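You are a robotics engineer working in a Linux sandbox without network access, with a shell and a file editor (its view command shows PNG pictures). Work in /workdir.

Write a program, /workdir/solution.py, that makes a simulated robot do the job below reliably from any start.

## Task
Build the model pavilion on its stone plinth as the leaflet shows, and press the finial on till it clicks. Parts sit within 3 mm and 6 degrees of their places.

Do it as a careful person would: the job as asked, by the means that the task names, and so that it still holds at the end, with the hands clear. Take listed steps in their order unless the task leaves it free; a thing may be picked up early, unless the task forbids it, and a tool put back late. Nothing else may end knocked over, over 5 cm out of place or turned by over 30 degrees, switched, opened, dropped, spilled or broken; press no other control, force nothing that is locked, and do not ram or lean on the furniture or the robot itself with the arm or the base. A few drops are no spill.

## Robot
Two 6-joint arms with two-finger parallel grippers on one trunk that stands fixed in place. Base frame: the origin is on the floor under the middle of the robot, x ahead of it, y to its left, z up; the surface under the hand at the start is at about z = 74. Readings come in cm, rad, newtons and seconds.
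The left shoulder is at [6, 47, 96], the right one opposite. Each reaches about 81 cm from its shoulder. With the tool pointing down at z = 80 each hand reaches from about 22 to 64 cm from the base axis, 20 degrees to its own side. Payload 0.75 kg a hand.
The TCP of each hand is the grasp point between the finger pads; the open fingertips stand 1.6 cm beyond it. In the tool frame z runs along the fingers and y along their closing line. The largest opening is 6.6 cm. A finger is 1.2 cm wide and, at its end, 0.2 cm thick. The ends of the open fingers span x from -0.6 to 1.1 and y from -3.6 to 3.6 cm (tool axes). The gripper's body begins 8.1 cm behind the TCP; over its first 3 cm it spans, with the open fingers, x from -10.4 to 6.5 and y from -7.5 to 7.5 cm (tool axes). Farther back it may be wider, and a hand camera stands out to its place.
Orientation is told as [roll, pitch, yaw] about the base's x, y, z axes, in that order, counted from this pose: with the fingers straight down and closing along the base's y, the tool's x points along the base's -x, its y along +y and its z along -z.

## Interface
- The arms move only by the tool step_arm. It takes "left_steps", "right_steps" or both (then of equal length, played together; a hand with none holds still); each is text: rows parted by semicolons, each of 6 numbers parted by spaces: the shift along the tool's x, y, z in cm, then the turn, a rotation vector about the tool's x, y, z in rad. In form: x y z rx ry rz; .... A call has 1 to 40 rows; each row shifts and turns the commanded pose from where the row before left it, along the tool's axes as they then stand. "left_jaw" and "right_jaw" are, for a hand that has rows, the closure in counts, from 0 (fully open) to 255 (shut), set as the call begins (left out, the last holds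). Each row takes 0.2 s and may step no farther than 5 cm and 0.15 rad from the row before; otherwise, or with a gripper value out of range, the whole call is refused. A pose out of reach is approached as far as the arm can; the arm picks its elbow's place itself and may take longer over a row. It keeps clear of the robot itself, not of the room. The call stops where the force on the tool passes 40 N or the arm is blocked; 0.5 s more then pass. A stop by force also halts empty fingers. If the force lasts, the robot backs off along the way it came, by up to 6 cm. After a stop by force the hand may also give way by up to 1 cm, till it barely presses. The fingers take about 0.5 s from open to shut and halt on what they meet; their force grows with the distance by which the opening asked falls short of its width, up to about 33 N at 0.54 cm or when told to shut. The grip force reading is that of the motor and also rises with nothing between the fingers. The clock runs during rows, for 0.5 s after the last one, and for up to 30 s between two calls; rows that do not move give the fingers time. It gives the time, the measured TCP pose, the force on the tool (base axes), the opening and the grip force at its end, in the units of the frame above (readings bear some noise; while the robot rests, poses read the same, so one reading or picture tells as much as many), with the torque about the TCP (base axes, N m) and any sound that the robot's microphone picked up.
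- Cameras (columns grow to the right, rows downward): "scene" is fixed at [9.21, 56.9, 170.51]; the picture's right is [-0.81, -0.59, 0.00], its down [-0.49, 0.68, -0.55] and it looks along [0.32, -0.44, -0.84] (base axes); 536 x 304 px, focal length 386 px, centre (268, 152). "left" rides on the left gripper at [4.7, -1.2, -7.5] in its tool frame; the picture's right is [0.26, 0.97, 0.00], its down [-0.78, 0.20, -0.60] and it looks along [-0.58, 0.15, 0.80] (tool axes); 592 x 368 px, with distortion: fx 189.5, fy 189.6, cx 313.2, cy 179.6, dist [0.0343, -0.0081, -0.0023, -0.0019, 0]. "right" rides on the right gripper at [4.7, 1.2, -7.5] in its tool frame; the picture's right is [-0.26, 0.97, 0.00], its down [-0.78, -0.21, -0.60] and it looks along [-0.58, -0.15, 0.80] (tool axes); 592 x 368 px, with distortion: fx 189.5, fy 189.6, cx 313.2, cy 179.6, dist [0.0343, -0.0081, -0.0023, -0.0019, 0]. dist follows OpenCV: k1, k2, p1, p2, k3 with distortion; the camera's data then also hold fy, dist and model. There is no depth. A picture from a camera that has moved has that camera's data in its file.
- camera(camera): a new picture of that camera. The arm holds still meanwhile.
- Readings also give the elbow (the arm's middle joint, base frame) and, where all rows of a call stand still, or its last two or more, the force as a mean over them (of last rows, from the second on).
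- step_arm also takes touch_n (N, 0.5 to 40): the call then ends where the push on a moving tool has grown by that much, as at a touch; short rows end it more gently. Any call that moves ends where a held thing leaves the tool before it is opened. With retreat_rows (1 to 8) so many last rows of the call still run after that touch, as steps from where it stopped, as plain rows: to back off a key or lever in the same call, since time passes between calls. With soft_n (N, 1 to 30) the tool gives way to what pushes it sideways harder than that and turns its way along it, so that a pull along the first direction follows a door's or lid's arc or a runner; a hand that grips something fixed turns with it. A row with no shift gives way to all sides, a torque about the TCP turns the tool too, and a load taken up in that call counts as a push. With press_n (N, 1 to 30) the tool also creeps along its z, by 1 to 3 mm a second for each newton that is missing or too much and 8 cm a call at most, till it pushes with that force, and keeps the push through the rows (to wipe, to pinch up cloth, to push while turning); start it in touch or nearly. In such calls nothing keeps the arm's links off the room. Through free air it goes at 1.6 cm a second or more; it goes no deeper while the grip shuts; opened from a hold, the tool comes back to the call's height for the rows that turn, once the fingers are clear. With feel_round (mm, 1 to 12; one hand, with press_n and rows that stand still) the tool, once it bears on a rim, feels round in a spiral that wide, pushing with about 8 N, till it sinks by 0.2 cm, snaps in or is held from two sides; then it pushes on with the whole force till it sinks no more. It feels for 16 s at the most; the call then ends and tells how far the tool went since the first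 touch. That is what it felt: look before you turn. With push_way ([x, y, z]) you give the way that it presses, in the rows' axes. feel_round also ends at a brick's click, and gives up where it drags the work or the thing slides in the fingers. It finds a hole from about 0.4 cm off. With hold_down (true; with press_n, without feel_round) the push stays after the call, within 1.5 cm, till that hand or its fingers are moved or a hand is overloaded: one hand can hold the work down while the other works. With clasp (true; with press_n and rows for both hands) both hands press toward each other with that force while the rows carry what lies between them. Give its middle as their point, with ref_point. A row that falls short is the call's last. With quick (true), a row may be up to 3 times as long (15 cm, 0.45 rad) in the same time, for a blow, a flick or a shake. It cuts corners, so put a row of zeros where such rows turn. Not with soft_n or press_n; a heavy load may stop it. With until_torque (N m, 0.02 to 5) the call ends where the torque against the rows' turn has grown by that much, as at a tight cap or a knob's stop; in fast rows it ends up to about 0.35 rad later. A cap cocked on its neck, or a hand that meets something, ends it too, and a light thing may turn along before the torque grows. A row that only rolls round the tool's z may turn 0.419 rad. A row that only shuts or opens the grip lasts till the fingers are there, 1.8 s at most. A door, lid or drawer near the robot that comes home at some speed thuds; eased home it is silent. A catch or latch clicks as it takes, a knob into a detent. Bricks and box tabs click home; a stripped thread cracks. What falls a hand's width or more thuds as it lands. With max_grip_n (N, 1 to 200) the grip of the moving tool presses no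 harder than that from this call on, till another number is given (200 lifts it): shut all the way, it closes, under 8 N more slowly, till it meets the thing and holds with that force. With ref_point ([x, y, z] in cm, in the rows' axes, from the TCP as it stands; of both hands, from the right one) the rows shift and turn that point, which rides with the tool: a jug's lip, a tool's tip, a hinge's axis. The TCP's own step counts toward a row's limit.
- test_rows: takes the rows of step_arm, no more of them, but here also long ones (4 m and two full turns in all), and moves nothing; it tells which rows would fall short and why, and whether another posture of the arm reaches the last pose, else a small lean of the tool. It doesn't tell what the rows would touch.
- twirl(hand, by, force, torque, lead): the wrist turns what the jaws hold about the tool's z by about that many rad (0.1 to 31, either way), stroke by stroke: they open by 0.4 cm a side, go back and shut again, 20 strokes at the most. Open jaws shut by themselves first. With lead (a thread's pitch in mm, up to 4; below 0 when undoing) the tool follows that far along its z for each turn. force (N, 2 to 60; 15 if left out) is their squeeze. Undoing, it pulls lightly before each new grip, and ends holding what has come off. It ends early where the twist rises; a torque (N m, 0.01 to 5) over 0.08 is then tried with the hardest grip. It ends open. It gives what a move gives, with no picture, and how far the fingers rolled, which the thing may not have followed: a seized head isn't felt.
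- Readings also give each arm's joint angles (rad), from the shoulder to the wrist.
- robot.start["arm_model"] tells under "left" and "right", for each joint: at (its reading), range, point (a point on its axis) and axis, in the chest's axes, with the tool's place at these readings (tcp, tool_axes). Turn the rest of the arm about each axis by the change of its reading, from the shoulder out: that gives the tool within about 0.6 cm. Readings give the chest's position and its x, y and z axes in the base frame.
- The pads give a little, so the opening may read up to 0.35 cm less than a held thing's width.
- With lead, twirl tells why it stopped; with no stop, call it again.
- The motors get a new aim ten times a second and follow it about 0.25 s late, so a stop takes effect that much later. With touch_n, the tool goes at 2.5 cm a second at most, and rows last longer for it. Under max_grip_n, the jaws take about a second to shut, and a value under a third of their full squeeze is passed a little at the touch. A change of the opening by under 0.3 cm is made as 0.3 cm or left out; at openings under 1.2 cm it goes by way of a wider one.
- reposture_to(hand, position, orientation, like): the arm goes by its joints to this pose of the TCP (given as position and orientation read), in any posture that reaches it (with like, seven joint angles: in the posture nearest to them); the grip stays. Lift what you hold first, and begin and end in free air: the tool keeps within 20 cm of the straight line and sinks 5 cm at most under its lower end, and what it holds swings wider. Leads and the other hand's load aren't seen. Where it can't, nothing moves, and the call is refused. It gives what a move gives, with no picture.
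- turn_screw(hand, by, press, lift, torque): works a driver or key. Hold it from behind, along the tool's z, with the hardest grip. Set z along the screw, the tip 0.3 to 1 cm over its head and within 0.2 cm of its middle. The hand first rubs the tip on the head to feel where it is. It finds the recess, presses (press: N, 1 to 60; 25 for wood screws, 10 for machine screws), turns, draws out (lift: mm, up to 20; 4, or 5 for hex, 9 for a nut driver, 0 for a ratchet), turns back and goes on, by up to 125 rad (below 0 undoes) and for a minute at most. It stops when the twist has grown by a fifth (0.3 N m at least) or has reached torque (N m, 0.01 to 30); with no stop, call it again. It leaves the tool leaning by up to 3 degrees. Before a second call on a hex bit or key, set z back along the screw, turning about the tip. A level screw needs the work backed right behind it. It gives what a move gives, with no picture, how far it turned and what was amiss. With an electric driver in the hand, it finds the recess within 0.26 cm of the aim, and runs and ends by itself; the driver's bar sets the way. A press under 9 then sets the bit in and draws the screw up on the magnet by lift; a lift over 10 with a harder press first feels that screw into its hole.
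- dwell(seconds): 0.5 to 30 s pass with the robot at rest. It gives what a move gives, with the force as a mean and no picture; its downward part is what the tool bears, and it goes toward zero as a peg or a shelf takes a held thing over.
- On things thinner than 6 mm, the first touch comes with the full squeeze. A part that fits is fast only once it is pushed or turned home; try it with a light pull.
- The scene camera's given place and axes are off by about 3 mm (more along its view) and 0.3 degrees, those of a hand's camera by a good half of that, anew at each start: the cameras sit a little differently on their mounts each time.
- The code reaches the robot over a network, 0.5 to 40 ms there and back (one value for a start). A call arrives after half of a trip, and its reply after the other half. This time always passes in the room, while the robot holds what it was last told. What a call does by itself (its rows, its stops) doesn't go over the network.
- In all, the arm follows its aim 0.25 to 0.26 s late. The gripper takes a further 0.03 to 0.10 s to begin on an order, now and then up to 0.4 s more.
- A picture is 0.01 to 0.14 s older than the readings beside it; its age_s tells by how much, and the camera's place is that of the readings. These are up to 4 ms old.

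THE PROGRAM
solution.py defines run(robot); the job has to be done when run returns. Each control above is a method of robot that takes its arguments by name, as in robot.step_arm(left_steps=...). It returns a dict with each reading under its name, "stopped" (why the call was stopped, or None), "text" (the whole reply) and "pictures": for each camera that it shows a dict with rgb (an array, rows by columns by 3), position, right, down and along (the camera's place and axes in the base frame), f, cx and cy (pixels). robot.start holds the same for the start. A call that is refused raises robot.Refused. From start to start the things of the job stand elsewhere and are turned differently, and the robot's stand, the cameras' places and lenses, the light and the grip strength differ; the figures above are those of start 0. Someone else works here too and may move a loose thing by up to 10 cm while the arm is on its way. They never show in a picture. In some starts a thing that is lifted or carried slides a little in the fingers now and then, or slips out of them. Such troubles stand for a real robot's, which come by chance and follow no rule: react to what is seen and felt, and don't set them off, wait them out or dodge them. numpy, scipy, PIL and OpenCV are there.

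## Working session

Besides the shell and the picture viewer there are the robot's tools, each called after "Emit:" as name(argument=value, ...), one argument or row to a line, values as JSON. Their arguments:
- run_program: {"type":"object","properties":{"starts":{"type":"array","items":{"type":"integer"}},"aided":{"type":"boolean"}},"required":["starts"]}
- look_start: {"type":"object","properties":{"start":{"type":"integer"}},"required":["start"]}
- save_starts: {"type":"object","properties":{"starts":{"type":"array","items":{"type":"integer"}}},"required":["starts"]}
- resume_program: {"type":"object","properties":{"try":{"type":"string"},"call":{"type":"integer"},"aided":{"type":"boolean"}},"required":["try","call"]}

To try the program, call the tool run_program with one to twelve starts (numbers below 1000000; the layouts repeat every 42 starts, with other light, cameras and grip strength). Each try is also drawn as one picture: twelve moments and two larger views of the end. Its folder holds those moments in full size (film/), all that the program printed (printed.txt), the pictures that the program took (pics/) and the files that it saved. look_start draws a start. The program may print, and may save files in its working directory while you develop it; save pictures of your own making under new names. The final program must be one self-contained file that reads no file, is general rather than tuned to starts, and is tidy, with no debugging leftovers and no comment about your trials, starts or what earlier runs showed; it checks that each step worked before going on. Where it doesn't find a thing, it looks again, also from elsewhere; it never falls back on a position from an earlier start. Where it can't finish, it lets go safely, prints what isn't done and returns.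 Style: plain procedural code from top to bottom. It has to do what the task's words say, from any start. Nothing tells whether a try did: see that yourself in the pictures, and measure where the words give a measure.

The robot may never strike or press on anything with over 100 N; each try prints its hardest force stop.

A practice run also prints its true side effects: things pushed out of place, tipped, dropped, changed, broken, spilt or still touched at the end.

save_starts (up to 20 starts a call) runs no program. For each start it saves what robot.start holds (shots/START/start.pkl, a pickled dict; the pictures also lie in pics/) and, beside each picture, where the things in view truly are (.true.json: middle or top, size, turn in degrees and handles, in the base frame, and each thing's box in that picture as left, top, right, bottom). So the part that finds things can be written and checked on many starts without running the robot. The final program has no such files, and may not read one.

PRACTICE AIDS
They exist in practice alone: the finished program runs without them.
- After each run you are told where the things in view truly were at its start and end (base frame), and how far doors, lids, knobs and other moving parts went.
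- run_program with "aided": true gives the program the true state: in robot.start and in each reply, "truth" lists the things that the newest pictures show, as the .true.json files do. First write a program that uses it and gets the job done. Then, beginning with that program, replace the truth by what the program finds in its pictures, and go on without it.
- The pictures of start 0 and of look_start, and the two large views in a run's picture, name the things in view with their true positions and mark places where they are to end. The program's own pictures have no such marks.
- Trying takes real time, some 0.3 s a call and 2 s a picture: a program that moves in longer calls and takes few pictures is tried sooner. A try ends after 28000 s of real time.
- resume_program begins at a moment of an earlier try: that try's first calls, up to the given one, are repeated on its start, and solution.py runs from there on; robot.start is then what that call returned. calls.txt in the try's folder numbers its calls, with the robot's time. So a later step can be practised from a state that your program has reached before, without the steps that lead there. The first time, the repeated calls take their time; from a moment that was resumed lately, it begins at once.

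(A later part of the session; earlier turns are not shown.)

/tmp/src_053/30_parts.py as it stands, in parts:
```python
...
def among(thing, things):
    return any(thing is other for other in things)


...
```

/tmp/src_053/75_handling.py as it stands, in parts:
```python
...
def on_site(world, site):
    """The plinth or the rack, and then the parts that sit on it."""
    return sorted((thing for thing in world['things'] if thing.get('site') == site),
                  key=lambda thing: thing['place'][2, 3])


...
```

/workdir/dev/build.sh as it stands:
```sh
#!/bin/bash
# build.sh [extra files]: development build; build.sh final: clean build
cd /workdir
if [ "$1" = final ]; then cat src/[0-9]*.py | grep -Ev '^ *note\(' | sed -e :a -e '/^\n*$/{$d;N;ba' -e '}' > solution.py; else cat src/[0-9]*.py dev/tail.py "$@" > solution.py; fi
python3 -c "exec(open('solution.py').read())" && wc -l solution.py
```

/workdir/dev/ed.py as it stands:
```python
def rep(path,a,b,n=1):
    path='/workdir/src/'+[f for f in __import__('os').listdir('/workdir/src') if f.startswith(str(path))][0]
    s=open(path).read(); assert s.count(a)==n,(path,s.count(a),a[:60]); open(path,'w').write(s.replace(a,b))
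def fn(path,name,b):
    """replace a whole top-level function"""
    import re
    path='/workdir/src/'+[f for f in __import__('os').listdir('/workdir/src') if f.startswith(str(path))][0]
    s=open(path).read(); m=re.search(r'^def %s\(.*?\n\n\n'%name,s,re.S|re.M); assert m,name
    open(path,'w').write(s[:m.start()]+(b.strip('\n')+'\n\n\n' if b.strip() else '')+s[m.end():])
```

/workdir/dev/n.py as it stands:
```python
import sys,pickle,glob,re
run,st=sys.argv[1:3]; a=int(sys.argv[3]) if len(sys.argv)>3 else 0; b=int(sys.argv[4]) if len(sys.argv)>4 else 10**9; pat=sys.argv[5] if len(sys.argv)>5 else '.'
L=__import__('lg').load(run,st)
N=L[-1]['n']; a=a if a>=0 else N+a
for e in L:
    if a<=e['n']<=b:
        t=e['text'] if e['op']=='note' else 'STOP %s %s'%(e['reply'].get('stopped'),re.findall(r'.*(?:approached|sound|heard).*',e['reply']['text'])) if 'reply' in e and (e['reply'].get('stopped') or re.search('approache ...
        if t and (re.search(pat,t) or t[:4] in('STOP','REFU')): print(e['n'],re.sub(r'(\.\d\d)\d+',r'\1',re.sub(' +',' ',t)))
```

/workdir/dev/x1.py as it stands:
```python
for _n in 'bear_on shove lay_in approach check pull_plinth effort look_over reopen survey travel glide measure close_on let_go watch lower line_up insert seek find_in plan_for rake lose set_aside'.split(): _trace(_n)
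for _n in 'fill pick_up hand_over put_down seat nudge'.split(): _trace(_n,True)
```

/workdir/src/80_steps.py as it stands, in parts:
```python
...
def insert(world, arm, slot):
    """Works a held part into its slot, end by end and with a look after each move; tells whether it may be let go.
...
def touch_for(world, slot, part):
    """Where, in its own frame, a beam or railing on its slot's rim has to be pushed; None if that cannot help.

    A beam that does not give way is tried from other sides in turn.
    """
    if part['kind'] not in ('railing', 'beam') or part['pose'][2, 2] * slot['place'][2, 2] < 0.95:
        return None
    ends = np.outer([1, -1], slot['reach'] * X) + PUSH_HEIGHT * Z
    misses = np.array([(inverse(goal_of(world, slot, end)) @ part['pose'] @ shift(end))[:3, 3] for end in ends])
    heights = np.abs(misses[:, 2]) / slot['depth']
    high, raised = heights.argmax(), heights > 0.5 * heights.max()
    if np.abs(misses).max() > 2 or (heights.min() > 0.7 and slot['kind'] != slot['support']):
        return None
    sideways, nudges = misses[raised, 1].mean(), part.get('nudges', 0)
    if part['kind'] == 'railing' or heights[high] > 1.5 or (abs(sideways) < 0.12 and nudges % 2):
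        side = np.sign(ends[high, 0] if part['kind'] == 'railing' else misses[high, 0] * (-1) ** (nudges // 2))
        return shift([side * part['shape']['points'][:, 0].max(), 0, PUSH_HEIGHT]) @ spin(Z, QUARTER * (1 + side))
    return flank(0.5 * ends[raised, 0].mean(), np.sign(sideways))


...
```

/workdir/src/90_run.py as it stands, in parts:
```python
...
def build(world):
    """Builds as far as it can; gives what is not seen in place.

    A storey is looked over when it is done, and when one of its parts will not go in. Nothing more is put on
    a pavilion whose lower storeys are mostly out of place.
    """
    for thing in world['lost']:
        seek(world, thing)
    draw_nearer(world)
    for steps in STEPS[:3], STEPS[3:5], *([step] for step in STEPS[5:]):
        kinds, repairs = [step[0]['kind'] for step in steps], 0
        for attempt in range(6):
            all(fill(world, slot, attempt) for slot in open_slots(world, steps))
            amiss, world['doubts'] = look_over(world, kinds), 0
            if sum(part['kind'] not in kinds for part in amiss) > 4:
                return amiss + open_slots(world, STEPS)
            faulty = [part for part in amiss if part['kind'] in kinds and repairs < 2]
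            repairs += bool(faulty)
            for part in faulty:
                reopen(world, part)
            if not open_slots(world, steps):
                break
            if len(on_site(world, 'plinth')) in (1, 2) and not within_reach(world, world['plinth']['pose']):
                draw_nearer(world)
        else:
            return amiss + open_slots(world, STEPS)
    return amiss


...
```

```bash
cd /workdir/dev; cat > /tmp/e.py <<'E'
from ed import *
rep(90,"if len(on_site(world, 'plinth')) in (1, 2) and not","if among(world['plinth'], world['things']) and not")
E
python3 -c "import sys; sys.path.insert(0,'.'); exec(open('/tmp/e.py').read())"; python3 /tmp/dry2.py 26 | cut -c1-600; python3 n.py 53 473 0 9999 '  nudge' | cut -c1-100; python3 n.py 53 473 840 1010 ' height' | uniq | cut -c1-100;  ./build.sh dev/x1.py
```

```text
[inf [71.4 21.6 74. ] [1.6, 0.1]][inf [67.  20.6 75.4] [0.6, 0.3]](0.5 5 45)vu(0.6 3 25)vu(0.4 5 40)vu ta73:pavi. ra113:pavssi. ra159:[inf [37.4 20.9 75. ] [inf, inf]]FAIL[inf [71.4 21.6 74. ] [0.1, 1.6]][inf [67.  20.6 75.4] [0.0, 1.5]][inf [71.4 21.6 74. ] [1.7, 0.2]][inf [67.  20.6 75.4] [0.7, 0.3]](1.9 4 25)vu(1.1 3 50)vu(1.0 3 50)vu(0.8 3 45)vu ra278:k[inf [36.3 16.5 75. ] [inf, inf]]FAIL[inf [71.4 21.6 74. ] [0.4, 1.9]][inf [67.  20.6 75.4] [0.6, 0.6]](0.8 3 40)vu(0.7 3 35)vu(0.7 3 30)vu ra374:kphavsi.n ra454:pavssi.n co518:phavi. [52.943  1.924 74.   ]
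731  nudge [ 0. -0.8 0.8] [0. 1. 0.] 1.35
839  nudge [-7.60 0. 0.8 ] [1. 0. 0.] 1.08
858  nudge [-7.60 0. 0.8 ] [1. 0. 0.] 0.97
877  nudge [7.60 0. 0.8 ] [-1. 0. 0.] 0.98
894  nudge [7.60 0. 0.8 ] [-1. 0. 0.] 0.79
913  nudge [-7.60 0. 0.8 ] [1. 0. 0.] 1.17
932  nudge [-2.75 -0.8 0.8 ] [0. 1. 0.] 1.14
1235 STOP None ['heard: snap']
845  height 1.24 [ 3.55 -0.00 9.53 -95.45 -103.67 0.63]
853  height 1.28 [ 3.28 -0.05 9.88 -91.89 -93.53 -1.30]
864  height 1.27 [ 3.21 -0.04 9.79 -93.74 -99.40 -1.08]
874  height 1.27 [ 3.07 0.07 9.80 -97.78 -111.01 -1.76]
883  height 1.25 [ 3.01 1.18 9.82 -97.15 -117.87 0.07]
891  height 1.29 [ 3.04 1.34 9.8 -102.54 -108.94 -6.08]
900  height 1.26 [ 2.88 1.55 9.79 -98.68 -111.68 -2.10]
910  height 1.26 [ 3.32 1.56 9.71 -99.29 -111.58 -2.71]
919  height 0.62 [ 0.25 -0.66 3.79 1.15 -125.23 -17.89]
929  height 0.66 [ 0. -0.75 4.16 -1.11 -131.64 -14.83]
938  height 0.03 [-0.38 0.03 0.30 -0.81 -1.16 -3.28 ]
982  height 1.72 [ 0.15 1.38 16.52 12.90 6.85 -6.82]
995  height 0.15 [-0.10 0.64 1.08 -6.63 8.16 -8.36]
1000  height 0.00 [ 0.67 0.97 -0.26 0.55 -5.89 -4.65 ]
2518 solution.py
```

```bash
cd /workdir/dev; cat > /tmp/e.py <<'E'
from ed import *
rep(80,'''        side = np.sign(ends[high, 0] if part['kind'] == 'railing' else misses[high, 0] * (-1) ** (nudges // 2))
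''','''        along = misses[high, 0] - 0.18 * np.sign(misses[high, 0]) * (nudges in (2, 3))
        side = np.sign(ends[high, 0] if part['kind'] == 'railing' else along)
''')
E
python3 -c "import sys; sys.path.insert(0,'.'); exec(open('/tmp/e.py').read())"; ./build.sh dev/x1.py; cp -r ../src /tmp/src_054
```

```text
2519 solution.py
```

Emit:
run_program(
  starts=[488,548,583,555,559,562,564,565,567,570,572,577],
  aided=true,
)

```text
start 488: the program ran to its end; ended at 3113 s after 1678 calls; force stops 0; side effects: none; picture: runs/054_start488/film.png
truly, at the start (base frame, cm): stone plinth middle [55.8, -3.3, 75.2], turned -6.0 degrees; pavilion column middle [43.4, 30.3, 80.2], turned -104.0 degrees; pavilion column middle [42.1, 24.9, 80.2], turned -104.0 degrees; pavilion column middle [38.0, 31.6, 80.2], turned -104.0 degrees; pavilion column middle [36.7, 26.2, 80.2], turned -104.0 degrees; pavilion railing middle [38.2, 20.5, 77.1], turned -14.0 degrees; pavilion railing middle [37.1, 16.1, 77.1], turned -14.0 degrees; pavilion railing middle [36.0, 11.8, 77.1], turned -14.0 degrees; model table middle [41.2, -1.9, 75.9], turned -14.0 degrees; pavilion beam middle [50.8, 31.5, 74.7], turned -93.0 degrees; pavilion beam middle [72.2, 21.3, 74.7], turned -83.0 degrees; pavilion beam middle [57.4, 23.6, 74.7], turned -84.0 degrees; pavilion beam middle [67.8, 20.3, 74.7], turned -89.0 degrees; large pavilion roof middle [61.6, -37.6, 76.6], turned 7.0 degrees; pavilion lantern middle [36.4, -22.1, 75.9], turned 52.0 degrees; small pavilion roof middle [40.7, -39.4, 76.7], turned 75.0 degrees
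truly, at the end (base frame, cm): stone plinth middle [52.0, -3.0, 75.2], turned -6.0 degrees; pavilion column middle [46.1, -6.8, 80.7], turned -157.0 degrees; pavilion column middle [57.0, -7.9, 80.7], turned 144.0 degrees; pavilion column middle [47.2, 4.2, 80.7], turned 114.0 degrees; pavilion column middle [58.1, 3.0, 80.7], turned -141.0 degrees; pavilion railing middle [46.7, -1.3, 77.7], turned -96.0 degrees; pavilion railing middle [57.6, -2.4, 77.7], turned 84.0 degrees; pavilion railing middle [52.7, 3.6, 77.7], turned -6.0 degrees; model table middle [52.1, -1.9, 77.5], turned 73.0 degrees; pavilion beam middle [52.7, 3.6, 85.9], turned -6.0 degrees; pavilion beam middle [46.7, -1.3, 85.9], turned -96.0 degrees; pavilion beam middle [51.5, -7.3, 85.9], turned 174.0 degrees; large pavilion roof middle [52.1, -1.8, 88.5], turned -6.0 degrees; pavilion lantern middle [52.1, -1.8, 92.2], turned -6.0 degrees; small pavilion roof middle [52.1, -1.7, 96.1], turned -6.0 degrees; roof finial middle [52.1, -1.7, 99.7], turned -174.0 degrees
The pavilion is built.
calls 1678 pictures 360 cpu 235 real 3101

start 548: the program ran to its end; ended at 2222 s after 1538 calls; force stops 0; side effects: none; picture: runs/054_start548/film.png
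truly, at the start (base frame, cm): 
truly, at the end (base frame, cm): stone plinth middle [46.5, -1.1, 75.2], turned -88.0 degrees; pavilion column middle [53.3, -6.4, 80.7], turned -45.0 degrees; pavilion column middle [41.9, 4.3, 80.7], turned -120.0 degrees; pavilion column middle [42.3, -6.7, 80.7], turned -13.0 degrees; pavilion column middle [52.9, 4.6, 80.7], turned -164.0 degrees; pavilion railing middle [47.7, -6.6, 77.7], turned -178.0 degrees; pavilion railing middle [53.1, -0.8, 77.7], turned -88.0 degrees; pavilion railing middle [47.3, 4.4, 77.7], turned 2.0 degrees; model table middle [47.5, -1.1, 77.5], turned 150.0 degrees; large pavilion roof middle [47.6, -1.1, 88.5], turned -89.0 degrees; pavilion lantern middle [47.6, -1.1, 92.1], turned -179.0 degrees; small pavilion roof middle [47.7, -1.1, 96.1], turned 91.0 degrees; roof finial middle [47.7, -1.1, 99.7], turned -67.0 degrees; parts holder middle [35.2, 24.7, 74.9], turned -85.0 degrees
The pavilion is built.
calls 1538 pictures 317 cpu 215 real 2819

start 583: the program ran to its end; ended at 2532 s after 1486 calls; force stops 0; side effects: none; picture: runs/054_start583/film.png
truly, at the start (base frame, cm): 
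truly, at the end (base frame, cm): stone plinth middle [27.3, -4.6, 75.2], turned -101.0 degrees; pavilion column middle [24.0, 1.7, 80.7], turned -178.0 degrees; pavilion column middle [21.8, -9.1, 80.7], turned -58.0 degrees; pavilion railing middle [27.3, -10.2, 77.7], turned 169.0 degrees; model table middle [28.4, -4.9, 77.5], turned -32.0 degrees; pavilion beam middle [29.4, 0.6, 85.9], turned 169.0 degrees; pavilion beam middle [27.3, -10.3, 85.9], turned 169.0 degrees; large pavilion roof middle [28.3, -4.8, 88.5], turned -12.0 degrees; pavilion lantern middle [28.3, -4.8, 92.1], turned -12.0 degrees; small pavilion roof middle [28.3, -4.8, 96.1], turned -11.0 degrees; roof finial middle [28.3, -4.8, 99.7], turned -173.0 degrees
The pavilion is built.
calls 1486 pictures 319 cpu 277 real 2852

start 555: the program ran to its end; ended at 1877 s after 1164 calls; force stops 0; side effects: none; picture: runs/054_start555/film.png
truly, at the start (base frame, cm): 
truly, at the end (base frame, cm): stone plinth middle [48.7, 1.1, 75.2], turned -90.0 degrees; pavilion column middle [44.4, 6.6, 80.7], turned -151.0 degrees; pavilion column middle [44.3, -4.4, 80.7], turned -137.0 degrees; pavilion column middle [55.4, 6.6, 80.7], turned 166.0 degrees; pavilion column middle [55.3, -4.5, 80.7], turned -90.0 degrees; pavilion railing middle [55.3, 1.0, 77.7], turned 90.0 degrees; pavilion railing middle [49.8, 6.6, 77.7], turned 0.0 degrees; pavilion railing middle [49.8, -4.4, 77.7], turned 0.0 degrees; model table middle [49.9, 1.1, 77.5], turned -129.0 degrees; pavilion beam middle [55.4, 1.1, 85.9], turned -90.0 degrees; large pavilion roof middle [49.9, 1.2, 88.5], turned -90.0 degrees; small pavilion roof middle [49.9, 1.3, 96.1], turned -180.0 degrees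; roof finial middle [49.9, 1.3, 99.7], turned -164.0 degrees
The pavilion is built.
calls 1164 pictures 243 cpu 172 real 2151

start 559: the program ran to its end; ended at 2111 s after 1387 calls; force stops 1, the hardest at 40 N; side effects: none; picture: runs/054_start559/film.png
truly, at the start (base frame, cm): stone plinth middle [53.7, 1.4, 75.2], turned -80.0 degrees; pavilion column middle [49.0, 34.4, 80.2], turned -118.0 degrees; pavilion column middle [46.4, 29.4, 80.2], turned -118.0 degrees; pavilion column middle [44.0, 37.0, 80.2], turned -118.0 degrees; pavilion column middle [41.5, 32.0, 80.2], turned -118.0 degrees; pavilion railing middle [41.5, 26.1, 77.1], turned -28.0 degrees; pavilion railing middle [39.5, 22.1, 77.1], turned -28.0 degrees; pavilion railing middle [37.4, 18.1, 77.1], turned -28.0 degrees; model table middle [38.1, -10.1, 75.9], turned -76.0 degrees; pavilion beam middle [27.6, 10.4, 74.7], turned -91.0 degrees; pavilion beam middle [42.5, 47.5, 74.7], turned 35.0 degrees; pavilion beam middle [58.1, 30.9, 74.7], turned -85.0 degrees; pavilion beam middle [65.2, 31.0, 74.7], turned -116.0 degrees; large pavilion roof middle [55.7, -24.1, 76.6], turned 106.0 degrees; pavilion lantern middle [39.1, 8.0, 75.9], turned 98.0 degrees; small pavilion roof middle [36.7, -29.2, 76.7], turned 16.0 degrees
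truly, at the end (base frame, cm): stone plinth middle [50.7, 1.0, 75.2], turned -80.0 degrees; pavilion column middle [45.4, 5.7, 80.7], turned -139.0 degrees; pavilion column middle [58.2, -3.3, 80.7], turned 65.0 degrees; pavilion column middle [56.2, 7.6, 80.7], turned 175.0 degrees; pavilion column middle [47.4, -5.2, 80.7], turned 174.0 degrees; pavilion railing middle [50.9, 6.6, 77.7], turned -170.0 degrees; pavilion railing middle [52.7, -4.4, 77.7], turned 10.0 degrees; pavilion railing middle [57.2, 2.2, 77.7], turned -80.0 degrees; model table middle [51.8, 1.2, 77.5], turned 17.0 degrees; pavilion beam middle [46.4, 0.2, 85.9], turned 100.0 degrees; large pavilion roof middle [51.8, 1.3, 88.5], turned 10.0 degrees; pavilion lantern middle [51.9, 1.3, 92.1], turned 11.0 degrees; small pavilion roof middle [51.9, 1.3, 96.1], turned 101.0 degrees; roof finial middle [51.9, 1.3, 99.7], turned -89.0 degrees; parts holder middle [42.1, 26.8, 74.9], turned -118.0 degrees
The pavilion is built.
calls 1387 pictures 290 cpu 188 real 2438

start 562: the program ran to its end; ended at 2080 s after 1281 calls; force stops 0; side effects: none; picture: runs/054_start562/film.png
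truly, at the start (base frame, cm): 
truly, at the end (base frame, cm): stone plinth middle [49.1, -7.2, 75.2], turned 5.0 degrees; pavilion column middle [55.0, -11.1, 80.7], turned -69.0 degrees; pavilion column middle [44.0, -12.1, 80.7], turned -28.0 degrees; pavilion railing middle [43.5, -6.6, 77.7], turned 95.0 degrees; pavilion railing middle [54.5, -5.6, 77.7], turned 95.0 degrees; model table middle [49.0, -6.1, 77.5], turned -44.0 degrees; pavilion beam middle [49.5, -11.6, 85.9], turned -175.0 degrees; large pavilion roof middle [49.1, -6.2, 88.5], turned -85.0 degrees; pavilion lantern middle [49.1, -6.1, 92.2], turned -85.0 degrees; small pavilion roof middle [49.2, -6.1, 96.1], turned 95.0 degrees; roof finial middle [49.2, -6.1, 99.7], turned 171.0 degrees
The pavilion is built.
calls 1281 pictures 276 cpu 179 real 2360

start 564: the program ran to its end; ended at 2046 s after 1286 calls; force stops 0; side effects: none; picture: runs/054_start564/film.png
truly, at the start (base frame, cm): stone plinth middle [55.9, 7.9, 75.2], turned 93.0 degrees; pavilion column middle [40.3, 43.9, 80.2], turned -90.0 degrees; pavilion column middle [40.3, 38.3, 80.2], turned -90.0 degrees; pavilion column middle [34.7, 43.8, 80.2], turned -90.0 degrees; pavilion column middle [34.7, 38.2, 80.2], turned -90.0 degrees; pavilion railing middle [37.6, 33.1, 77.1], turned 0.0 degrees; pavilion railing middle [37.6, 28.6, 77.1], turned 0.0 degrees; pavilion railing middle [37.7, 24.1, 77.1], turned 0.0 degrees; model table middle [49.7, 31.3, 75.9], turned 179.0 degrees; pavilion beam middle [51.0, 46.9, 74.7], turned 93.0 degrees; pavilion beam middle [67.0, 39.4, 74.7], turned 92.0 degrees; pavilion beam middle [56.9, 33.7, 74.7], turned -81.0 degrees; pavilion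 beam middle [63.0, 34.7, 74.7], turned -94.0 degrees; large pavilion roof middle [54.9, -15.2, 76.6], turned 170.0 degrees; pavilion lantern middle [38.2, 1.3, 75.9], turned 97.0 degrees; small pavilion roof middle [40.2, -36.5, 76.7], turned 122.0 degrees
truly, at the end (base frame, cm): stone plinth middle [52.0, 8.2, 75.2], turned 94.0 degrees; pavilion column middle [56.8, 3.0, 80.7], turned -12.0 degrees; pavilion column middle [45.1, 13.3, 80.7], turned 38.0 degrees; pavilion column middle [45.8, 2.3, 80.7], turned 109.0 degrees; pavilion railing middle [45.4, 7.7, 77.7], turned 94.0 degrees; pavilion railing middle [50.5, 13.6, 77.7], turned 4.0 degrees; pavilion railing middle [51.2, 2.6, 77.7], turned 3.0 degrees; model table middle [50.9, 8.1, 77.5], turned -129.0 degrees; pavilion beam middle [56.5, 8.4, 85.9], turned 94.0 degrees; large pavilion roof middle [50.9, 8.1, 88.5], turned -86.0 degrees; pavilion lantern middle [50.9, 8.1, 92.1], turned 94.0 degrees; small pavilion roof middle [51.0, 8.1, 96.1], turned -86.0 degrees; roof finial middle [51.0, 8.1, 99.7], turned -95.0 degrees; parts holder middle [37.6, 34.1, 74.9], turned -90.0 degrees
The pavilion is built.
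calls 1286 pictures 264 cpu 186 real 2525

start 565: the program ran to its end; ended at 2265 s after 1417 calls; force stops 0; side effects: none; picture: runs/054_start565/film.png
truly, at the start (base frame, cm): stone plinth middle [58.0, -13.2, 75.2], turned -5.0 degrees; pavilion column middle [40.8, 17.3, 80.2], turned -92.0 degrees; pavilion column middle [40.6, 11.7, 80.2], turned -92.0 degrees; pavilion column middle [35.2, 17.6, 80.2], turned -92.0 degrees; pavilion column middle [35.0, 12.0, 80.2], turned -92.0 degrees; pavilion railing middle [37.6, 6.7, 77.1], turned -2.0 degrees; pavilion railing middle [37.4, 2.2, 77.1], turned -2.0 degrees; pavilion railing middle [37.2, -2.3, 77.1], turned -2.0 degrees; model table middle [67.5, 19.7, 75.9], turned -20.0 degrees; pavilion beam middle [39.7, 26.8, 74.7], turned -19.0 degrees; pavilion beam middle [50.8, 13.9, 74.7], turned -103.0 degrees; pavilion beam middle [56.6, 6.6, 74.7], turned -98.0 degrees; pavilion beam middle [62.6, 15.9, 74.7], turned -89.0 degrees; large pavilion roof middle [56.6, -44.2, 76.6], turned -100.0 degrees; pavilion lantern middle [31.8, -16.6, 75.9], turned -133.0 degrees; small pavilion roof middle [36.5, -41.7, 76.7], turned 36.0 degrees
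truly, at the end (base frame, cm): stone plinth middle [55.4, -14.5, 75.2], turned -4.0 degrees; pavilion column middle [49.6, -18.5, 80.7], turned -48.0 degrees; pavilion column middle [60.6, -19.3, 80.7], turned -49.0 degrees; pavilion column middle [50.4, -7.5, 80.7], turned -96.0 degrees; pavilion column middle [61.4, -8.4, 80.7], turned -110.0 degrees; pavilion railing middle [50.0, -13.1, 77.7], turned 86.0 degrees; pavilion railing middle [55.9, -8.0, 77.7], turned -4.0 degrees; pavilion railing middle [61.0, -13.9, 77.7], turned 85.0 degrees; large pavilion roof middle [55.6, -13.4, 88.4], turned 176.0 degrees; pavilion lantern middle [55.6, -13.4, 92.1], turned -94.0 degrees; small pavilion roof middle [55.6, -13.4, 96.1], turned -4.0 degrees; roof finial middle [55.6, -13.4, 99.7], turned -95.0 degrees
The pavilion is built.
calls 1417 pictures 294 cpu 192 real 2707

start 567: the program ran to its end; ended at 2078 s after 1372 calls; force stops 0; side effects: none; picture: runs/054_start567/film.png
truly, at the start (base frame, cm): 
truly, at the end (base frame, cm): stone plinth middle [48.1, -10.5, 75.2], turned -156.0 degrees; pavilion column middle [51.3, -4.2, 80.7], turned -9.0 degrees; pavilion column middle [45.9, -18.8, 80.7], turned -66.0 degrees; pavilion column middle [41.3, -8.8, 80.7], turned -9.0 degrees; pavilion column middle [55.9, -14.3, 80.7], turned -173.0 degrees; pavilion railing middle [53.7, -9.3, 77.7], turned 115.0 degrees; pavilion railing middle [43.6, -13.8, 77.7], turned 114.0 degrees; pavilion railing middle [50.8, -16.5, 77.7], turned 24.0 degrees; large pavilion roof middle [48.6, -11.5, 88.5], turned -155.0 degrees; pavilion lantern middle [48.6, -11.5, 92.1], turned 115.0 degrees; small pavilion roof middle [48.6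, -11.4, 96.1], turned 24.0 degrees; roof finial middle [48.6, -11.4, 99.7], turned -113.0 degrees
The pavilion is built.
calls 1372 pictures 292 cpu 191 real 2527

start 570: the program ran to its end; ended at 169 s after 104 calls; force stops 0; side effects: none; picture: runs/054_start570/film.png
truly, at the start (base frame, cm): 
truly, at the end (base frame, cm): 
Not done: the plinth, the leaflet or the rack was not found, so nothing has been built.
calls 104 pictures 30 cpu 27 real 229

start 572: the program ran to its end; ended at 3190 s after 1741 calls; force stops 0; side effects: none; picture: runs/054_start572/film.png
truly, at the start (base frame, cm): stone plinth middle [55.8, -3.3, 75.2], turned -6.0 degrees; pavilion column middle [43.4, 30.3, 80.2], turned -104.0 degrees; pavilion column middle [42.1, 24.9, 80.2], turned -104.0 degrees; pavilion column middle [38.0, 31.6, 80.2], turned -104.0 degrees; pavilion column middle [36.7, 26.2, 80.2], turned -104.0 degrees; pavilion railing middle [38.2, 20.5, 77.1], turned -14.0 degrees; pavilion railing middle [37.1, 16.1, 77.1], turned -14.0 degrees; pavilion railing middle [36.0, 11.8, 77.1], turned -14.0 degrees; model table middle [41.2, -1.9, 75.9], turned -14.0 degrees; pavilion beam middle [50.8, 31.5, 74.7], turned -93.0 degrees; pavilion beam middle [72.2, 21.3, 74.7], turned -83.0 degrees; pavilion beam middle [57.4, 23.6, 74.7], turned -84.0 degrees; pavilion beam middle [67.8, 20.3, 74.7], turned -89.0 degrees; large pavilion roof middle [61.6, -37.6, 76.6], turned 7.0 degrees; pavilion lantern middle [36.4, -22.1, 75.9], turned 52.0 degrees; small pavilion roof middle [40.7, -39.4, 76.7], turned 75.0 degrees
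truly, at the end (base frame, cm): stone plinth middle [51.9, -2.6, 75.2], turned -6.0 degrees; pavilion column middle [45.9, -6.4, 80.7], turned -155.0 degrees; pavilion column middle [56.9, -7.6, 80.7], turned 144.0 degrees; pavilion column middle [47.1, 4.5, 80.7], turned 115.0 degrees; pavilion railing middle [46.6, -0.9, 77.7], turned -96.0 degrees; pavilion railing middle [57.5, -2.1, 77.7], turned 84.0 degrees; pavilion railing middle [52.5, 3.9, 77.7], turned -6.0 degrees; model table middle [52.0, -1.6, 77.5], turned -89.0 degrees; pavilion beam middle [46.5, -0.9, 85.9], turned -96.0 degrees; pavilion beam middle [57.5, -2.1, 85.9], turned -96.0 degrees; large pavilion roof middle [52.0, -1.5, 88.5], turned -6.0 degrees; pavilion lantern middle [52.0, -1.5, 92.1], turned -6.0 degrees; small pavilion roof middle [52.0, -1.5, 96.1], turned -6.0 degrees; roof finial middle [52.0, -1.5, 99.7], turned 180.0 degrees
The pavilion is built.
calls 1741 pictures 372 cpu 280 real 3329

start 577: the program ran to its end; ended at 2006 s after 1338 calls; force stops 0; side effects: none; picture: runs/054_start577/film.png
truly, at the start (base frame, cm): 
truly, at the end (base frame, cm): stone plinth middle [52.3, 0.9, 75.2], turned 123.0 degrees; pavilion column middle [59.0, -1.3, 80.7], turned -28.0 degrees; pavilion column middle [49.7, -7.3, 80.7], turned -14.0 degrees; pavilion column middle [43.8, 2.0, 80.7], turned -56.0 degrees; pavilion column middle [53.1, 7.9, 80.7], turned 122.0 degrees; pavilion railing middle [54.3, -4.3, 77.7], turned 32.0 degrees; pavilion railing middle [48.3, 4.9, 77.7], turned 32.0 degrees; pavilion railing middle [46.7, -2.6, 77.7], turned 123.0 degrees; model table middle [51.4, 0.3, 77.5], turned -18.0 degrees; pavilion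 beam middle [48.4, 5.0, 85.9], turned 33.0 degrees; pavilion beam middle [54.4, -4.3, 85.8], turned -147.0 degrees; large pavilion roof middle [51.3, 0.3, 88.4], turned 122.0 degrees; pavilion lantern middle [51.3, 0.4, 92.1], turned 33.0 degrees; small pavilion roof middle [51.4, 0.5, 96.1], turned -57.0 degrees; roof finial middle [51.4, 0.5, 99.7], turned -178.0 degrees; parts holder middle [35.4, 30.1, 74.9], turned -91.0 degrees
The pavilion is built.
calls 1338 pictures 281 cpu 187 real 2405
```

```bash
cd /workdir; ls runs | tail -15; ls runs/054_start570; cat runs/054_start570/printed.txt | head -50; cat src/60_search*
```

```text
053_start481
053_start488
053_start517
054_start488
054_start548
054_start555
054_start559
054_start562
054_start564
054_start565
054_start567
054_start570
054_start572
054_start577
054_start583
calls.txt
film
film.png
log.part00
pics
printed.txt
solution.py
Not done: the plinth, the leaflet or the rack was not found, so nothing has been built.
calls 104 pictures 30 cpu 27 real 229
# ---------------------------------------------------------------- finding things

CELL = 0.5
WORKTOP = np.array([[14, -72, TABLE_Z + 0.25], [92, 68, TABLE_Z + 8]])
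ERROR_SPREAD = np.repeat([0.03, 0.03, 0.17, 0.003, 0.5, 0.01], 3)
VIEW_SLACK = np.repeat([0.08, 0.003], 3)
ON_TABLE = np.diag([1, 1, 0, 0, 0, 0.15])
TUMBLED = np.diag([0.7, 0.7, 0.7, 0.2, 0.2, 0.2])
YAWS = spin(Z, np.radians(np.arange(0, 360, 7.5)))
SHOWS_TOO = {'red': ('railing', 'column', 'lantern', 'large roof', 'small roof'),
             'green': ('beam', 'large roof', 'small roof'), 'yellow': ('large roof', 'small roof', 'finial'),
             'stone': ('plinth', 'table', 'lantern'), 'gold': ('beam', 'large roof', 'small roof')}


def colour_volume(views, bounds, masked=(), known=()):
    """How much of each colour the views show at a grid of points, beside masked things and before known ones."""
    axes = [np.arange(low, high, CELL) for low, high in bounds.T]
    total = np.zeros((len(views[0]['maps']), *map(len, axes)), np.float32)
    weights = np.full_like(total[0], 0.8 if known else 0.1)
    for view in views:
        view = dict(view, blind=view['blind'] | silhouette(view, masked))
        shadowed = dict(view, blind=silhouette(view, known))
        for level, z in enumerate(axes[2]):
            sheet = np.stack(np.meshgrid(*axes[:2], z, indexing='ij'), -1)[:, :, 0]
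            pixels, shown = in_sight(view, sheet)
            if known:
                doubtful = shown & ~in_sight(shadowed, sheet)[1]
                shown[doubtful] = first_hits(view['pose'][:3, 3], sheet[doubtful], known)[0] > 1
            weight = shown * 1500 / ((sheet - view['pose'][:3, 3]) ** 2 + 100).sum(-1)
            total[..., level] += np.stack([sample(colour_map, pixels) for colour_map in view['maps']]) * weight
            weights[..., level] += weight
    return {'values': total / weights, 'low': bounds[0]}


def stands_clear(kind, pose, known, overlap):
    """Whether no more of a thing than the share overlap lies within known things."""
    room = gaps(carry(pose, np.vstack([SHAPES[kind]['middle'], SHAPES[kind]['probes']])), known)
    return room[0] > 0.7 - overlap and (room < 0).mean() < overlap


def main_colour(kind):
    return [body['colour'] for body in SHAPES[kind]['solids'] if body['colour'] != 'tan'][-1]


def depth_in(kind, points):
    """How far points lie within the part of a kind that has its main colour."""
    return -np.min([body_gaps(body, points) for body in SHAPES[kind]['solids']
                    if body['colour'] == main_colour(kind)], 0)


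def colour_marks(kind, rest):
    """The points that should and should not have a kind's main colour when it lies on the table in this pose."""
    corners = carry(rest, SHAPES[kind]['points'])
    cloud = np.random.default_rng(0).uniform(corners.min(0), np.minimum(corners.max(0), TABLE_Z + 7), (2000, 3))
    within = cloud[depth_in(kind, carry(inverse(rest), cloud)) > 0.1][:80]
    if kind == 'leaflet':
        in_front = np.array([[x, 2 if abs(x) > 22 else -3, 0.3] for x in np.arange(-27, 28, 1.5)])
        return carry(inverse(rest), within), in_front
    footprint = ConvexHull((corners[:, None, :2] + circle(1.1, 8)).reshape(-1, 2))
    border = footprint.points[np.r_[footprint.vertices, footprint.vertices[0]]]
    way = np.r_[0, np.cumsum(length(np.diff(border, axis=0)))]
    beside = np.stack([np.interp(np.linspace(0, way[-1], 36), way, axis) for axis in border.T], 1)
    return carry(inverse(rest), within), carry(inverse(rest), at_height(beside, within[:, 2].mean()))


def likeliest(volume, kind, seeds, trials):
    """Poses, the best first, that match the colours: each trial, a pose with its marks, is tried at each seed cell."""
    values = volume['values'][COLOURS.index(main_colour(kind))]
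    strides = np.array(values.strides) // values.itemsize

    def colour_at(pose, points):
        offsets = (carry(pose, points) / CELL).round().astype(int) @ strides
        return values.take((seeds @ strides)[:, None] + offsets, mode='clip').mean(1)

    scores = np.array([colour_at(pose, within) - 0.8 * colour_at(pose, beside) for pose, within, beside in trials])
    which, score = scores.argmax(0), scores.max(0)
    while score.max(initial=0) > 0.1:
        best = score.argmax()
        yield shift(volume['low'] + seeds[best] * CELL) @ trials[which[best]][0]
        score[length(seeds - seeds[best]) * CELL < (0.8 if seeds[:, 2].any() else 2)] = 0


def proposals(volume, kind, turns, known, count):
    """The poses on the table, clear of known things, in which a kind best matches the colours."""
    side = int(SHAPES[kind]['radius']) + 1
    from_above = volume['values'][COLOURS.index(main_colour(kind)), :, :, :8].max(2)
    seeds = np.argwhere(cv2.blur(from_above, (side, side))[..., None] > 0.08)
    trials = []
    for rest in rests(kind, turns):
        marks = colour_marks(kind, rest)
        trials += [(shift(-volume['low'] * Z) @ yaw @ rest, *marks)
                   for yaw in YAWS if kind != 'leaflet' or yaw[0, 1] > 0.7]
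    poses = likeliest(volume, kind, seeds[(seeds % (3 if kind == 'leaflet' else 1) == 0).all(1)], trials)
    return list(itertools.islice((pose for pose in poses if stands_clear(kind, pose, known, 0.1)), count))


def tumbled_proposals(volume, kind, known, count):
    """The poses, at any height and turned any way, in which a kind best matches the colours."""
    middle, radius = SHAPES[kind]['middle'], SHAPES[kind]['radius']
    cloud = middle + np.random.default_rng(0).uniform(-1, 1, (40000, 3)) * (radius + 1)
    depth = depth_in(kind, cloud)
    marks = cloud[depth > 0.1][:70], cloud[np.abs(depth + 0.8) < 0.2][:70]
    blurred = uniform_filter(volume['values'][COLOURS.index(main_colour(kind))] ** 2, 3 + 2 * int(radius / 3))
    seeds = np.transpose(np.unravel_index(blurred.argsort(None)[-500:], blurred.shape))
    turns = random_turns(5000, np.random.default_rng(0)) @ shift(-middle)
    poses = likeliest(volume, kind, seeds, [(turn, *marks) for turn in turns])
    return list(itertools.islice((pose for pose in poses if stands_clear(kind, pose, known + [ROOM], 0.55)), count))


def shaded_proposals(views, plinth, count):
    """The poses on the plinth in which the model's table, of the same stone, best follows changes of shade."""
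    upright, lying, overturned = rests('table', RESTING['table'])
    poses = shift(plinth['pose'][:3, 3] + (2.4 - TABLE_Z) * Z) @ [upright, overturned, *YAWS[::2] @ lying]
    offsets = at_height(np.mgrid[-8:8:0.35, -8:8:0.35].reshape(2, -1).T, 0) @ plinth['pose'][:3, :3].T
    scores = np.zeros((len(poses), len(offsets)))
    for view in nearest_views(views, plinth, 6):
        shade = cv2.GaussianBlur(np.log(view['light'].sum(2, np.float32) + 650), (0, 0), 1.2)
        slopes = np.uint8(255 * ramp(np.dstack(np.gradient(shade)[::-1]), -0.3, 0.3))
        for pose, score in zip(poses, scores):
            edges = outline(view, table := make_thing('table', pose), [table])
            if len(edges['points']):
                pixels, shown = in_sight(view, edges['points'] + offsets[:, None])
                slope = sample(slopes, pixels) - 0.5
                across, whole = dot(slope, edges['normals']) ** 2, dot(slope, slope)
                score += (shown * (2 * across - whole) / (whole + 0.003)).mean(1)
    return [shift(offsets[scores[k].argmax()]) @ poses[k] for k in np.argsort(-scores.max(1))[:count]]


def nearest_views(views, thing, count=4):
    def worth(view):
        shown = in_sight(view, carry(thing['pose'], thing['shape']['probes']))[1].mean()
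        return shown / length(middle_of(thing) - view['pose'][:3, 3])
    return [dict(view) for view in sorted(views, key=worth, reverse=True)[:count]]


def look_alikes(kind, pose):
    """The poses in which a kind looks nearly as it does in this one, and lies as low."""
    poses = pose @ LOOK_ALIKES.get(kind, [UPRIGHT])
    lowest = carry(poses, SHAPES[kind]['points'])[..., 2].min(1)
    return shift(np.outer(lowest[0] - lowest, Z)) @ poses


def blocked_view(views, thing, known):
    """How much of a thing's colour the views show where its openings should be."""
    kind, pose = thing['kind'], thing['pose']
    points, sides = carry(pose, OPENINGS[kind][:, 0]), OPENINGS[kind][:, 1] @ pose[:3, :3].T
    total, weights = 0.5e-6, 1e-6
    for view in views:
        eye = view['pose'][:3, 3]
        pixels, shown = in_sight(view, points)
        shown &= first_hits(eye, points, known + view['blockers'])[0] > 1
        shown &= np.isinf(first_hits(eye, points - 0.2 * pose[:3, 2], [thing] * (kind == 'beam'))[0])
        weight = shown * (np.maximum(dot(eye - points, sides), 0) / length(eye - points) ** 2) ** 2
        total += sample(view['maps'][COLOURS.index(main_colour(kind))], pixels[None])[0] @ weight
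        weights += weight.sum()
    return total / weights


def fitted(views, kind, pose, known, slack):
    """A thing fitted from this pose, the share of it that agrees with the views, and its merit among look-alikes."""
    thing = make_thing(kind, pose)
    near = nearest_views(views, thing)
    fit(near, [([thing], slack)], known + [thing], (24, 24, 16, 11) * ('roof' in kind) + (7, 5, 3, 2), VIEW_SLACK)
    good, count = tally(near, [thing], known + [thing])
    share, merit = good / max(count, 12), 2 * good - count
    if kind in OPENINGS:
        likely = 0.09 * pose[2, 2] + (0.1 if slack is TUMBLED else 0.25) * pose[2, 2] ** 2
        merit = 0.5 * share + likely - blocked_view(views, thing, known)
    return thing, share, merit


def best_match(views, kind, poses, known, astray):
    """Fits a kind from each of these poses; gives the thing that agrees best with the views, and how well.

    A thing that has gone astray may lie any way up, and on other things.
    """
    best = None, 0.0
    for pose in poses:
        if astray:
            pose = fitted(views, kind, pose, known, TUMBLED)[0]['pose']
        alikes = look_alikes(kind, pose) if astray or kind in ('plinth', 'beam', 'finial') else [pose]
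        thing, share, _ = max((fitted(views, kind, alike, known, TUMBLED if astray else ON_TABLE) for alike in alikes),
                              key=lambda trial: trial[2])
        if share > best[1] and stands_clear(kind, thing['pose'], known + [ROOM] * astray, 0.55 if astray else 0.1):
            best = thing, share
        if best[1] > (0.75 if astray else 0.6):
            break
    return best


def calibrate(world, views, things, slack, view_slack):
    """Fits the errors of both arms, so that their readings tell where the views were truly taken."""
    _, information = fit(views, [([thing], slack) for thing in things], world['things'], (4, 3, 2), view_slack)
    count = 6 * len(things)
    scale = np.tile(view_slack, len(views))
    prior = np.r_[np.ones(count), np.full(len(scale), 1e-3)]
    doubt = inverse(information + np.diag(prior))
    view_doubt = 4 * doubt[count:, count:] * np.outer(scale, scale) + np.diag(np.tile(VIEW_SLACK / 4, len(views)) ** 2)
    weight = np.linalg.cholesky(inverse(view_doubt)).T

    def view_steps(scaled):
        errors = dict(zip(HANDS, scaled.reshape(2, -1) * ERROR_SPREAD))
        return np.concatenate([difference(camera_pose(view['hand'], errors[view['hand']], view['joints']), view['pose'])
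                               for view in views])

    start = np.concatenate([world['arms'][hand]['errors'] / ERROR_SPREAD for hand in HANDS])
    best = least_squares(lambda scaled: np.r_[scaled, weight @ view_steps(scaled)], start, method='lm', ftol=1e-4).x
    for hand, scaled in zip(HANDS, best.reshape(2, -1)):
        world['arms'][hand]['errors'] = scaled * ERROR_SPREAD
    steps = view_steps(best)
    for view, step in zip(views, steps.reshape(-1, 6)):
        view['pose'] = nudged(view['pose'], step)
    following = doubt[:count, count:] @ np.linalg.solve(doubt[count:, count:], steps / scale)
    for thing, step in zip(things, following.reshape(-1, 6)):
        thing['pose'] = nudged(thing['pose'], slack @ step)


def plinth_in(view, guess):
    """The plinth as one view shows it, whatever is amiss with the view's pose, and how well it agrees."""
    best = None, 0.0
    if in_sight(view, carry(guess, SHAPES['plinth']['probes']))[1].mean() < 0.5:
        return best
    for pose in proposals(colour_volume([view], around(guess[:3, 3], 22, 2.6)), 'plinth', [UPRIGHT], [], 3) + [guess]:
        plinth = make_thing('plinth', max(pose @ LOOK_ALIKES['plinth'], key=lambda each: each[:3, 0] @ guess[:3, 0]))
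        fit([view], [([plinth], np.diag([2, 2, 2, 0.06, 0.06, 0.15]))], [plinth], (16, 12, 9, 6, 4, 3, 2), np.zeros(6))
        share = agreement([view], plinth, [plinth], least=200)
        if share > best[1]:
            best = plinth, share
        if share > 0.8:
            break
    return best


def around(place, reach, height):
    """The bounds of the space over the table near a place."""
    return np.c_[np.clip([place[:2] - reach, place[:2] + reach], *WORKTOP[:, :2]), WORKTOP[0, 2] + [0, height]]


def overview(world, offset):
    """Views from high up over the whole table."""
    views = []
    for hand, arm in world['arms'].items():
        if arm['held']:
            continue
        for heading, reach, tilt, twist in ((-0.1, 38, 0, -1.4), (0.4, 43, 0, -0.9), (0.8, 48, 0.05, -0.8),
                                            (0.55, 50, 0.1, 0.4), (0.75, 36, -0.1, 0.8)):
            joints = backward(spin(Z, -SIDE[hand] * (heading + offset)) @ shift([reach, 0, 9])
                              @ spin(Y, np.pi - tilt) @ spin(Z, -SIDE[hand] * twist))
            if travel(world, arm, joints, WIDE_OPEN):
                views.append(look(world, arm))
    return views


def views_around(world, arm, target, count, near, far):
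    """Views of a place from postures that differ as much as may be."""
    postures = vantages(world, arm, target, near, far, [ROOM] + world['things'])
    chosen = [arm['joints']]
    for _ in range(min(count, len(postures))):
        apart = length((postures[:, None] - chosen) * [4, 2, 1.5, 1, 1, 0.6]).min(1)
        chosen.append(postures[apart.argmax()])
    return [look(world, arm) for joints in sorted(chosen[1:], key=lambda joints: joints[5])
            if travel(world, arm, joints, WIDE_OPEN)]


def calibrate_on_plinth(world, views):
    """Finds the plinth and calibrates both arms on views of it, which are added to views."""
    volume = colour_volume(views, WORKTOP)
    world['things'] = [make_thing('unseen', np.eye(4))]
    world['things'] += [make_thing('leaflet', pose) for pose in proposals(volume, 'leaflet', [UPRIGHT], [], 1)]
    for pose in proposals(volume, 'plinth', [UPRIGHT], [], 4):
        plinth, share = max((plinth_in(view, guess) for view in nearest_views(views, make_thing('plinth', pose), 2)
                             for guess in pose @ LOOK_ALIKES['plinth']), key=lambda sighting: sighting[1])
        if share > 0.7:
            break
    else:
        return None
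    plinth['pose'] = shift([*plinth['pose'][:2, 3], TABLE_Z]) @ spin(Z, yaw_of(plinth['pose']))
    for hand in HANDS[::-1]:
        park(world, world['arms'][OTHER[hand]])
        views += views_around(world, world['arms'][hand], middle_of(plinth), 5, 22, 34)
    sound = []
    for view in views:
        seen, share = plinth_in(view, plinth['pose'])
        if share > 0.72:
            view['pose'] = plinth['pose'] @ inverse(seen['pose']) @ view['pose']
            sound.append(view)
    if min(sum(view['hand'] == hand for view in sound) for hand in HANDS) < 4:
        return None
    world['things'] = [plinth]
    for _ in range(2):
        calibrate(world, sound, [plinth], 2 * ON_TABLE, 10 * VIEW_SLACK)
    for view in views:
        view['pose'] = camera_pose(view['hand'], world['arms'][view['hand']]['errors'], view['joints'])
    return plinth if min(agreement([view], plinth, [plinth]) for view in sound) > 0.5 else None


def survey(world, offset):
    """Calibrates the arms and finds the things on the table; tells whether the calibration is sound."""
    for arm in world['arms'].values():
        arm['errors'] = np.zeros(len(ERROR_SPREAD))
    views = overview(world, offset)
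    plinth = world['plinth'] = calibrate_on_plinth(world, views)
    if plinth is None:
        return False
    plinth.update(site='plinth', place=UPRIGHT, seen=UPRIGHT)
    volume = colour_volume(views, WORKTOP)
    things, world['lost'] = world['things'], []
    for kind in ('leaflet', 'rackful', 'large roof', 'small roof', 'lantern', 'table', *['beam'] * 4, 'finial'):
        if kind == 'finial':
            volume = colour_volume(views, WORKTOP, things)
        poses = proposals(volume, kind, RESTING[kind][:2 if kind == 'finial' else 1], things, 4)
        thing, share = best_match(views, kind, poses, things, False)
        if share < (0.01 if kind == 'leaflet' else 0.3):
            if kind in ('leaflet', 'rackful'):
                return False
            world['lost'].append(make_thing(kind, poses[0] if poses else plinth['pose']))
        elif kind == 'rackful':
            things += [dict(make_thing(name, thing['pose'] @ place), site='rack', place=place)
                       for name, place in [('rack', UPRIGHT)] + IN_RACK]
        else:
            things.append(thing)
    calibrate(world, views, [thing for thing in things if thing['kind'] not in ('leaflet', 'rack')],
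              0.3 * ON_TABLE, 3 * VIEW_SLACK)
    world['front'] = min(carry(thing['pose'], thing['shape']['points'])[:, 0].min() for thing in things)
    return True


def find_in(views, lost, known, reach):
    """The thing within reach of where a lost one was last that is most like it, and how well it agrees."""
    kind, last = lost['kind'], middle_of(lost)
    masked = [thing for thing in known if thing['kind'] in ('leaflet', *SHOWS_TOO[main_colour(kind)])]
    height = max(10, last[2] - TABLE_Z + 3) if reach < 20 else 8
    volume = colour_volume(views, around(last, reach, height), masked, known)
    poses = [lost['pose']] + proposals(volume, kind, RESTING[kind], known, 3)
    if kind == 'table':
        poses += [pose for base in known if base['kind'] == 'plinth' for pose in shaded_proposals(views, base, 4)]
    if kind == 'plinth':
        return best_match(views, kind, poses, known, False)
    return best_match(views, kind, poses + tumbled_proposals(volume, kind, known, 6), known, True)


def close_views(world, place, near, far):
    """Views of a place by each hand that is free."""
    return [view for arm in world['arms'].values() if not arm['held']
            for view in views_around(world, arm, place, 3, near, far)]


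def seek(world, lost):
    """Looks for a lost thing, first near where it was last and then all over the table; tells whether it is found.

    Unless it was last in a hand, the arms keep clear of that place meanwhile.
    """
    known = without(world['things'], lost)
    if all(arm_room(arm, arm['joints'][None], [lost])[0] > 0.5 for arm in world['arms'].values()):
        world['things'] = known + [lost]
    views = close_views(world, (middle_of(lost) + TABLE_Z * Z) * [1, 1, 0.5], 22, 32)
    thing, share = find_in(views, lost, known, 18) if views else (None, 0)
    if share < 0.5:
        views += overview(world, world['random'].uniform(-0.1, 0.15))
        thing, share = find_in(views, lost, known, 200)
    if thing:
        world['things'] = known + [thing]
        views += close_views(world, middle_of(thing), 14, 21)
        thing, share = find_in(nearest_views(views, thing, 8), thing, known, 12)
    world['things'] = known
    if share < 0.42:
        return False
    lost.update(pose=thing['pose'], confirmed=length(middle_of(thing) - middle_of(lost)) < 0.7)
    world['lost'], world['things'] = without(world['lost'], lost), known + [lost]
    return True
```

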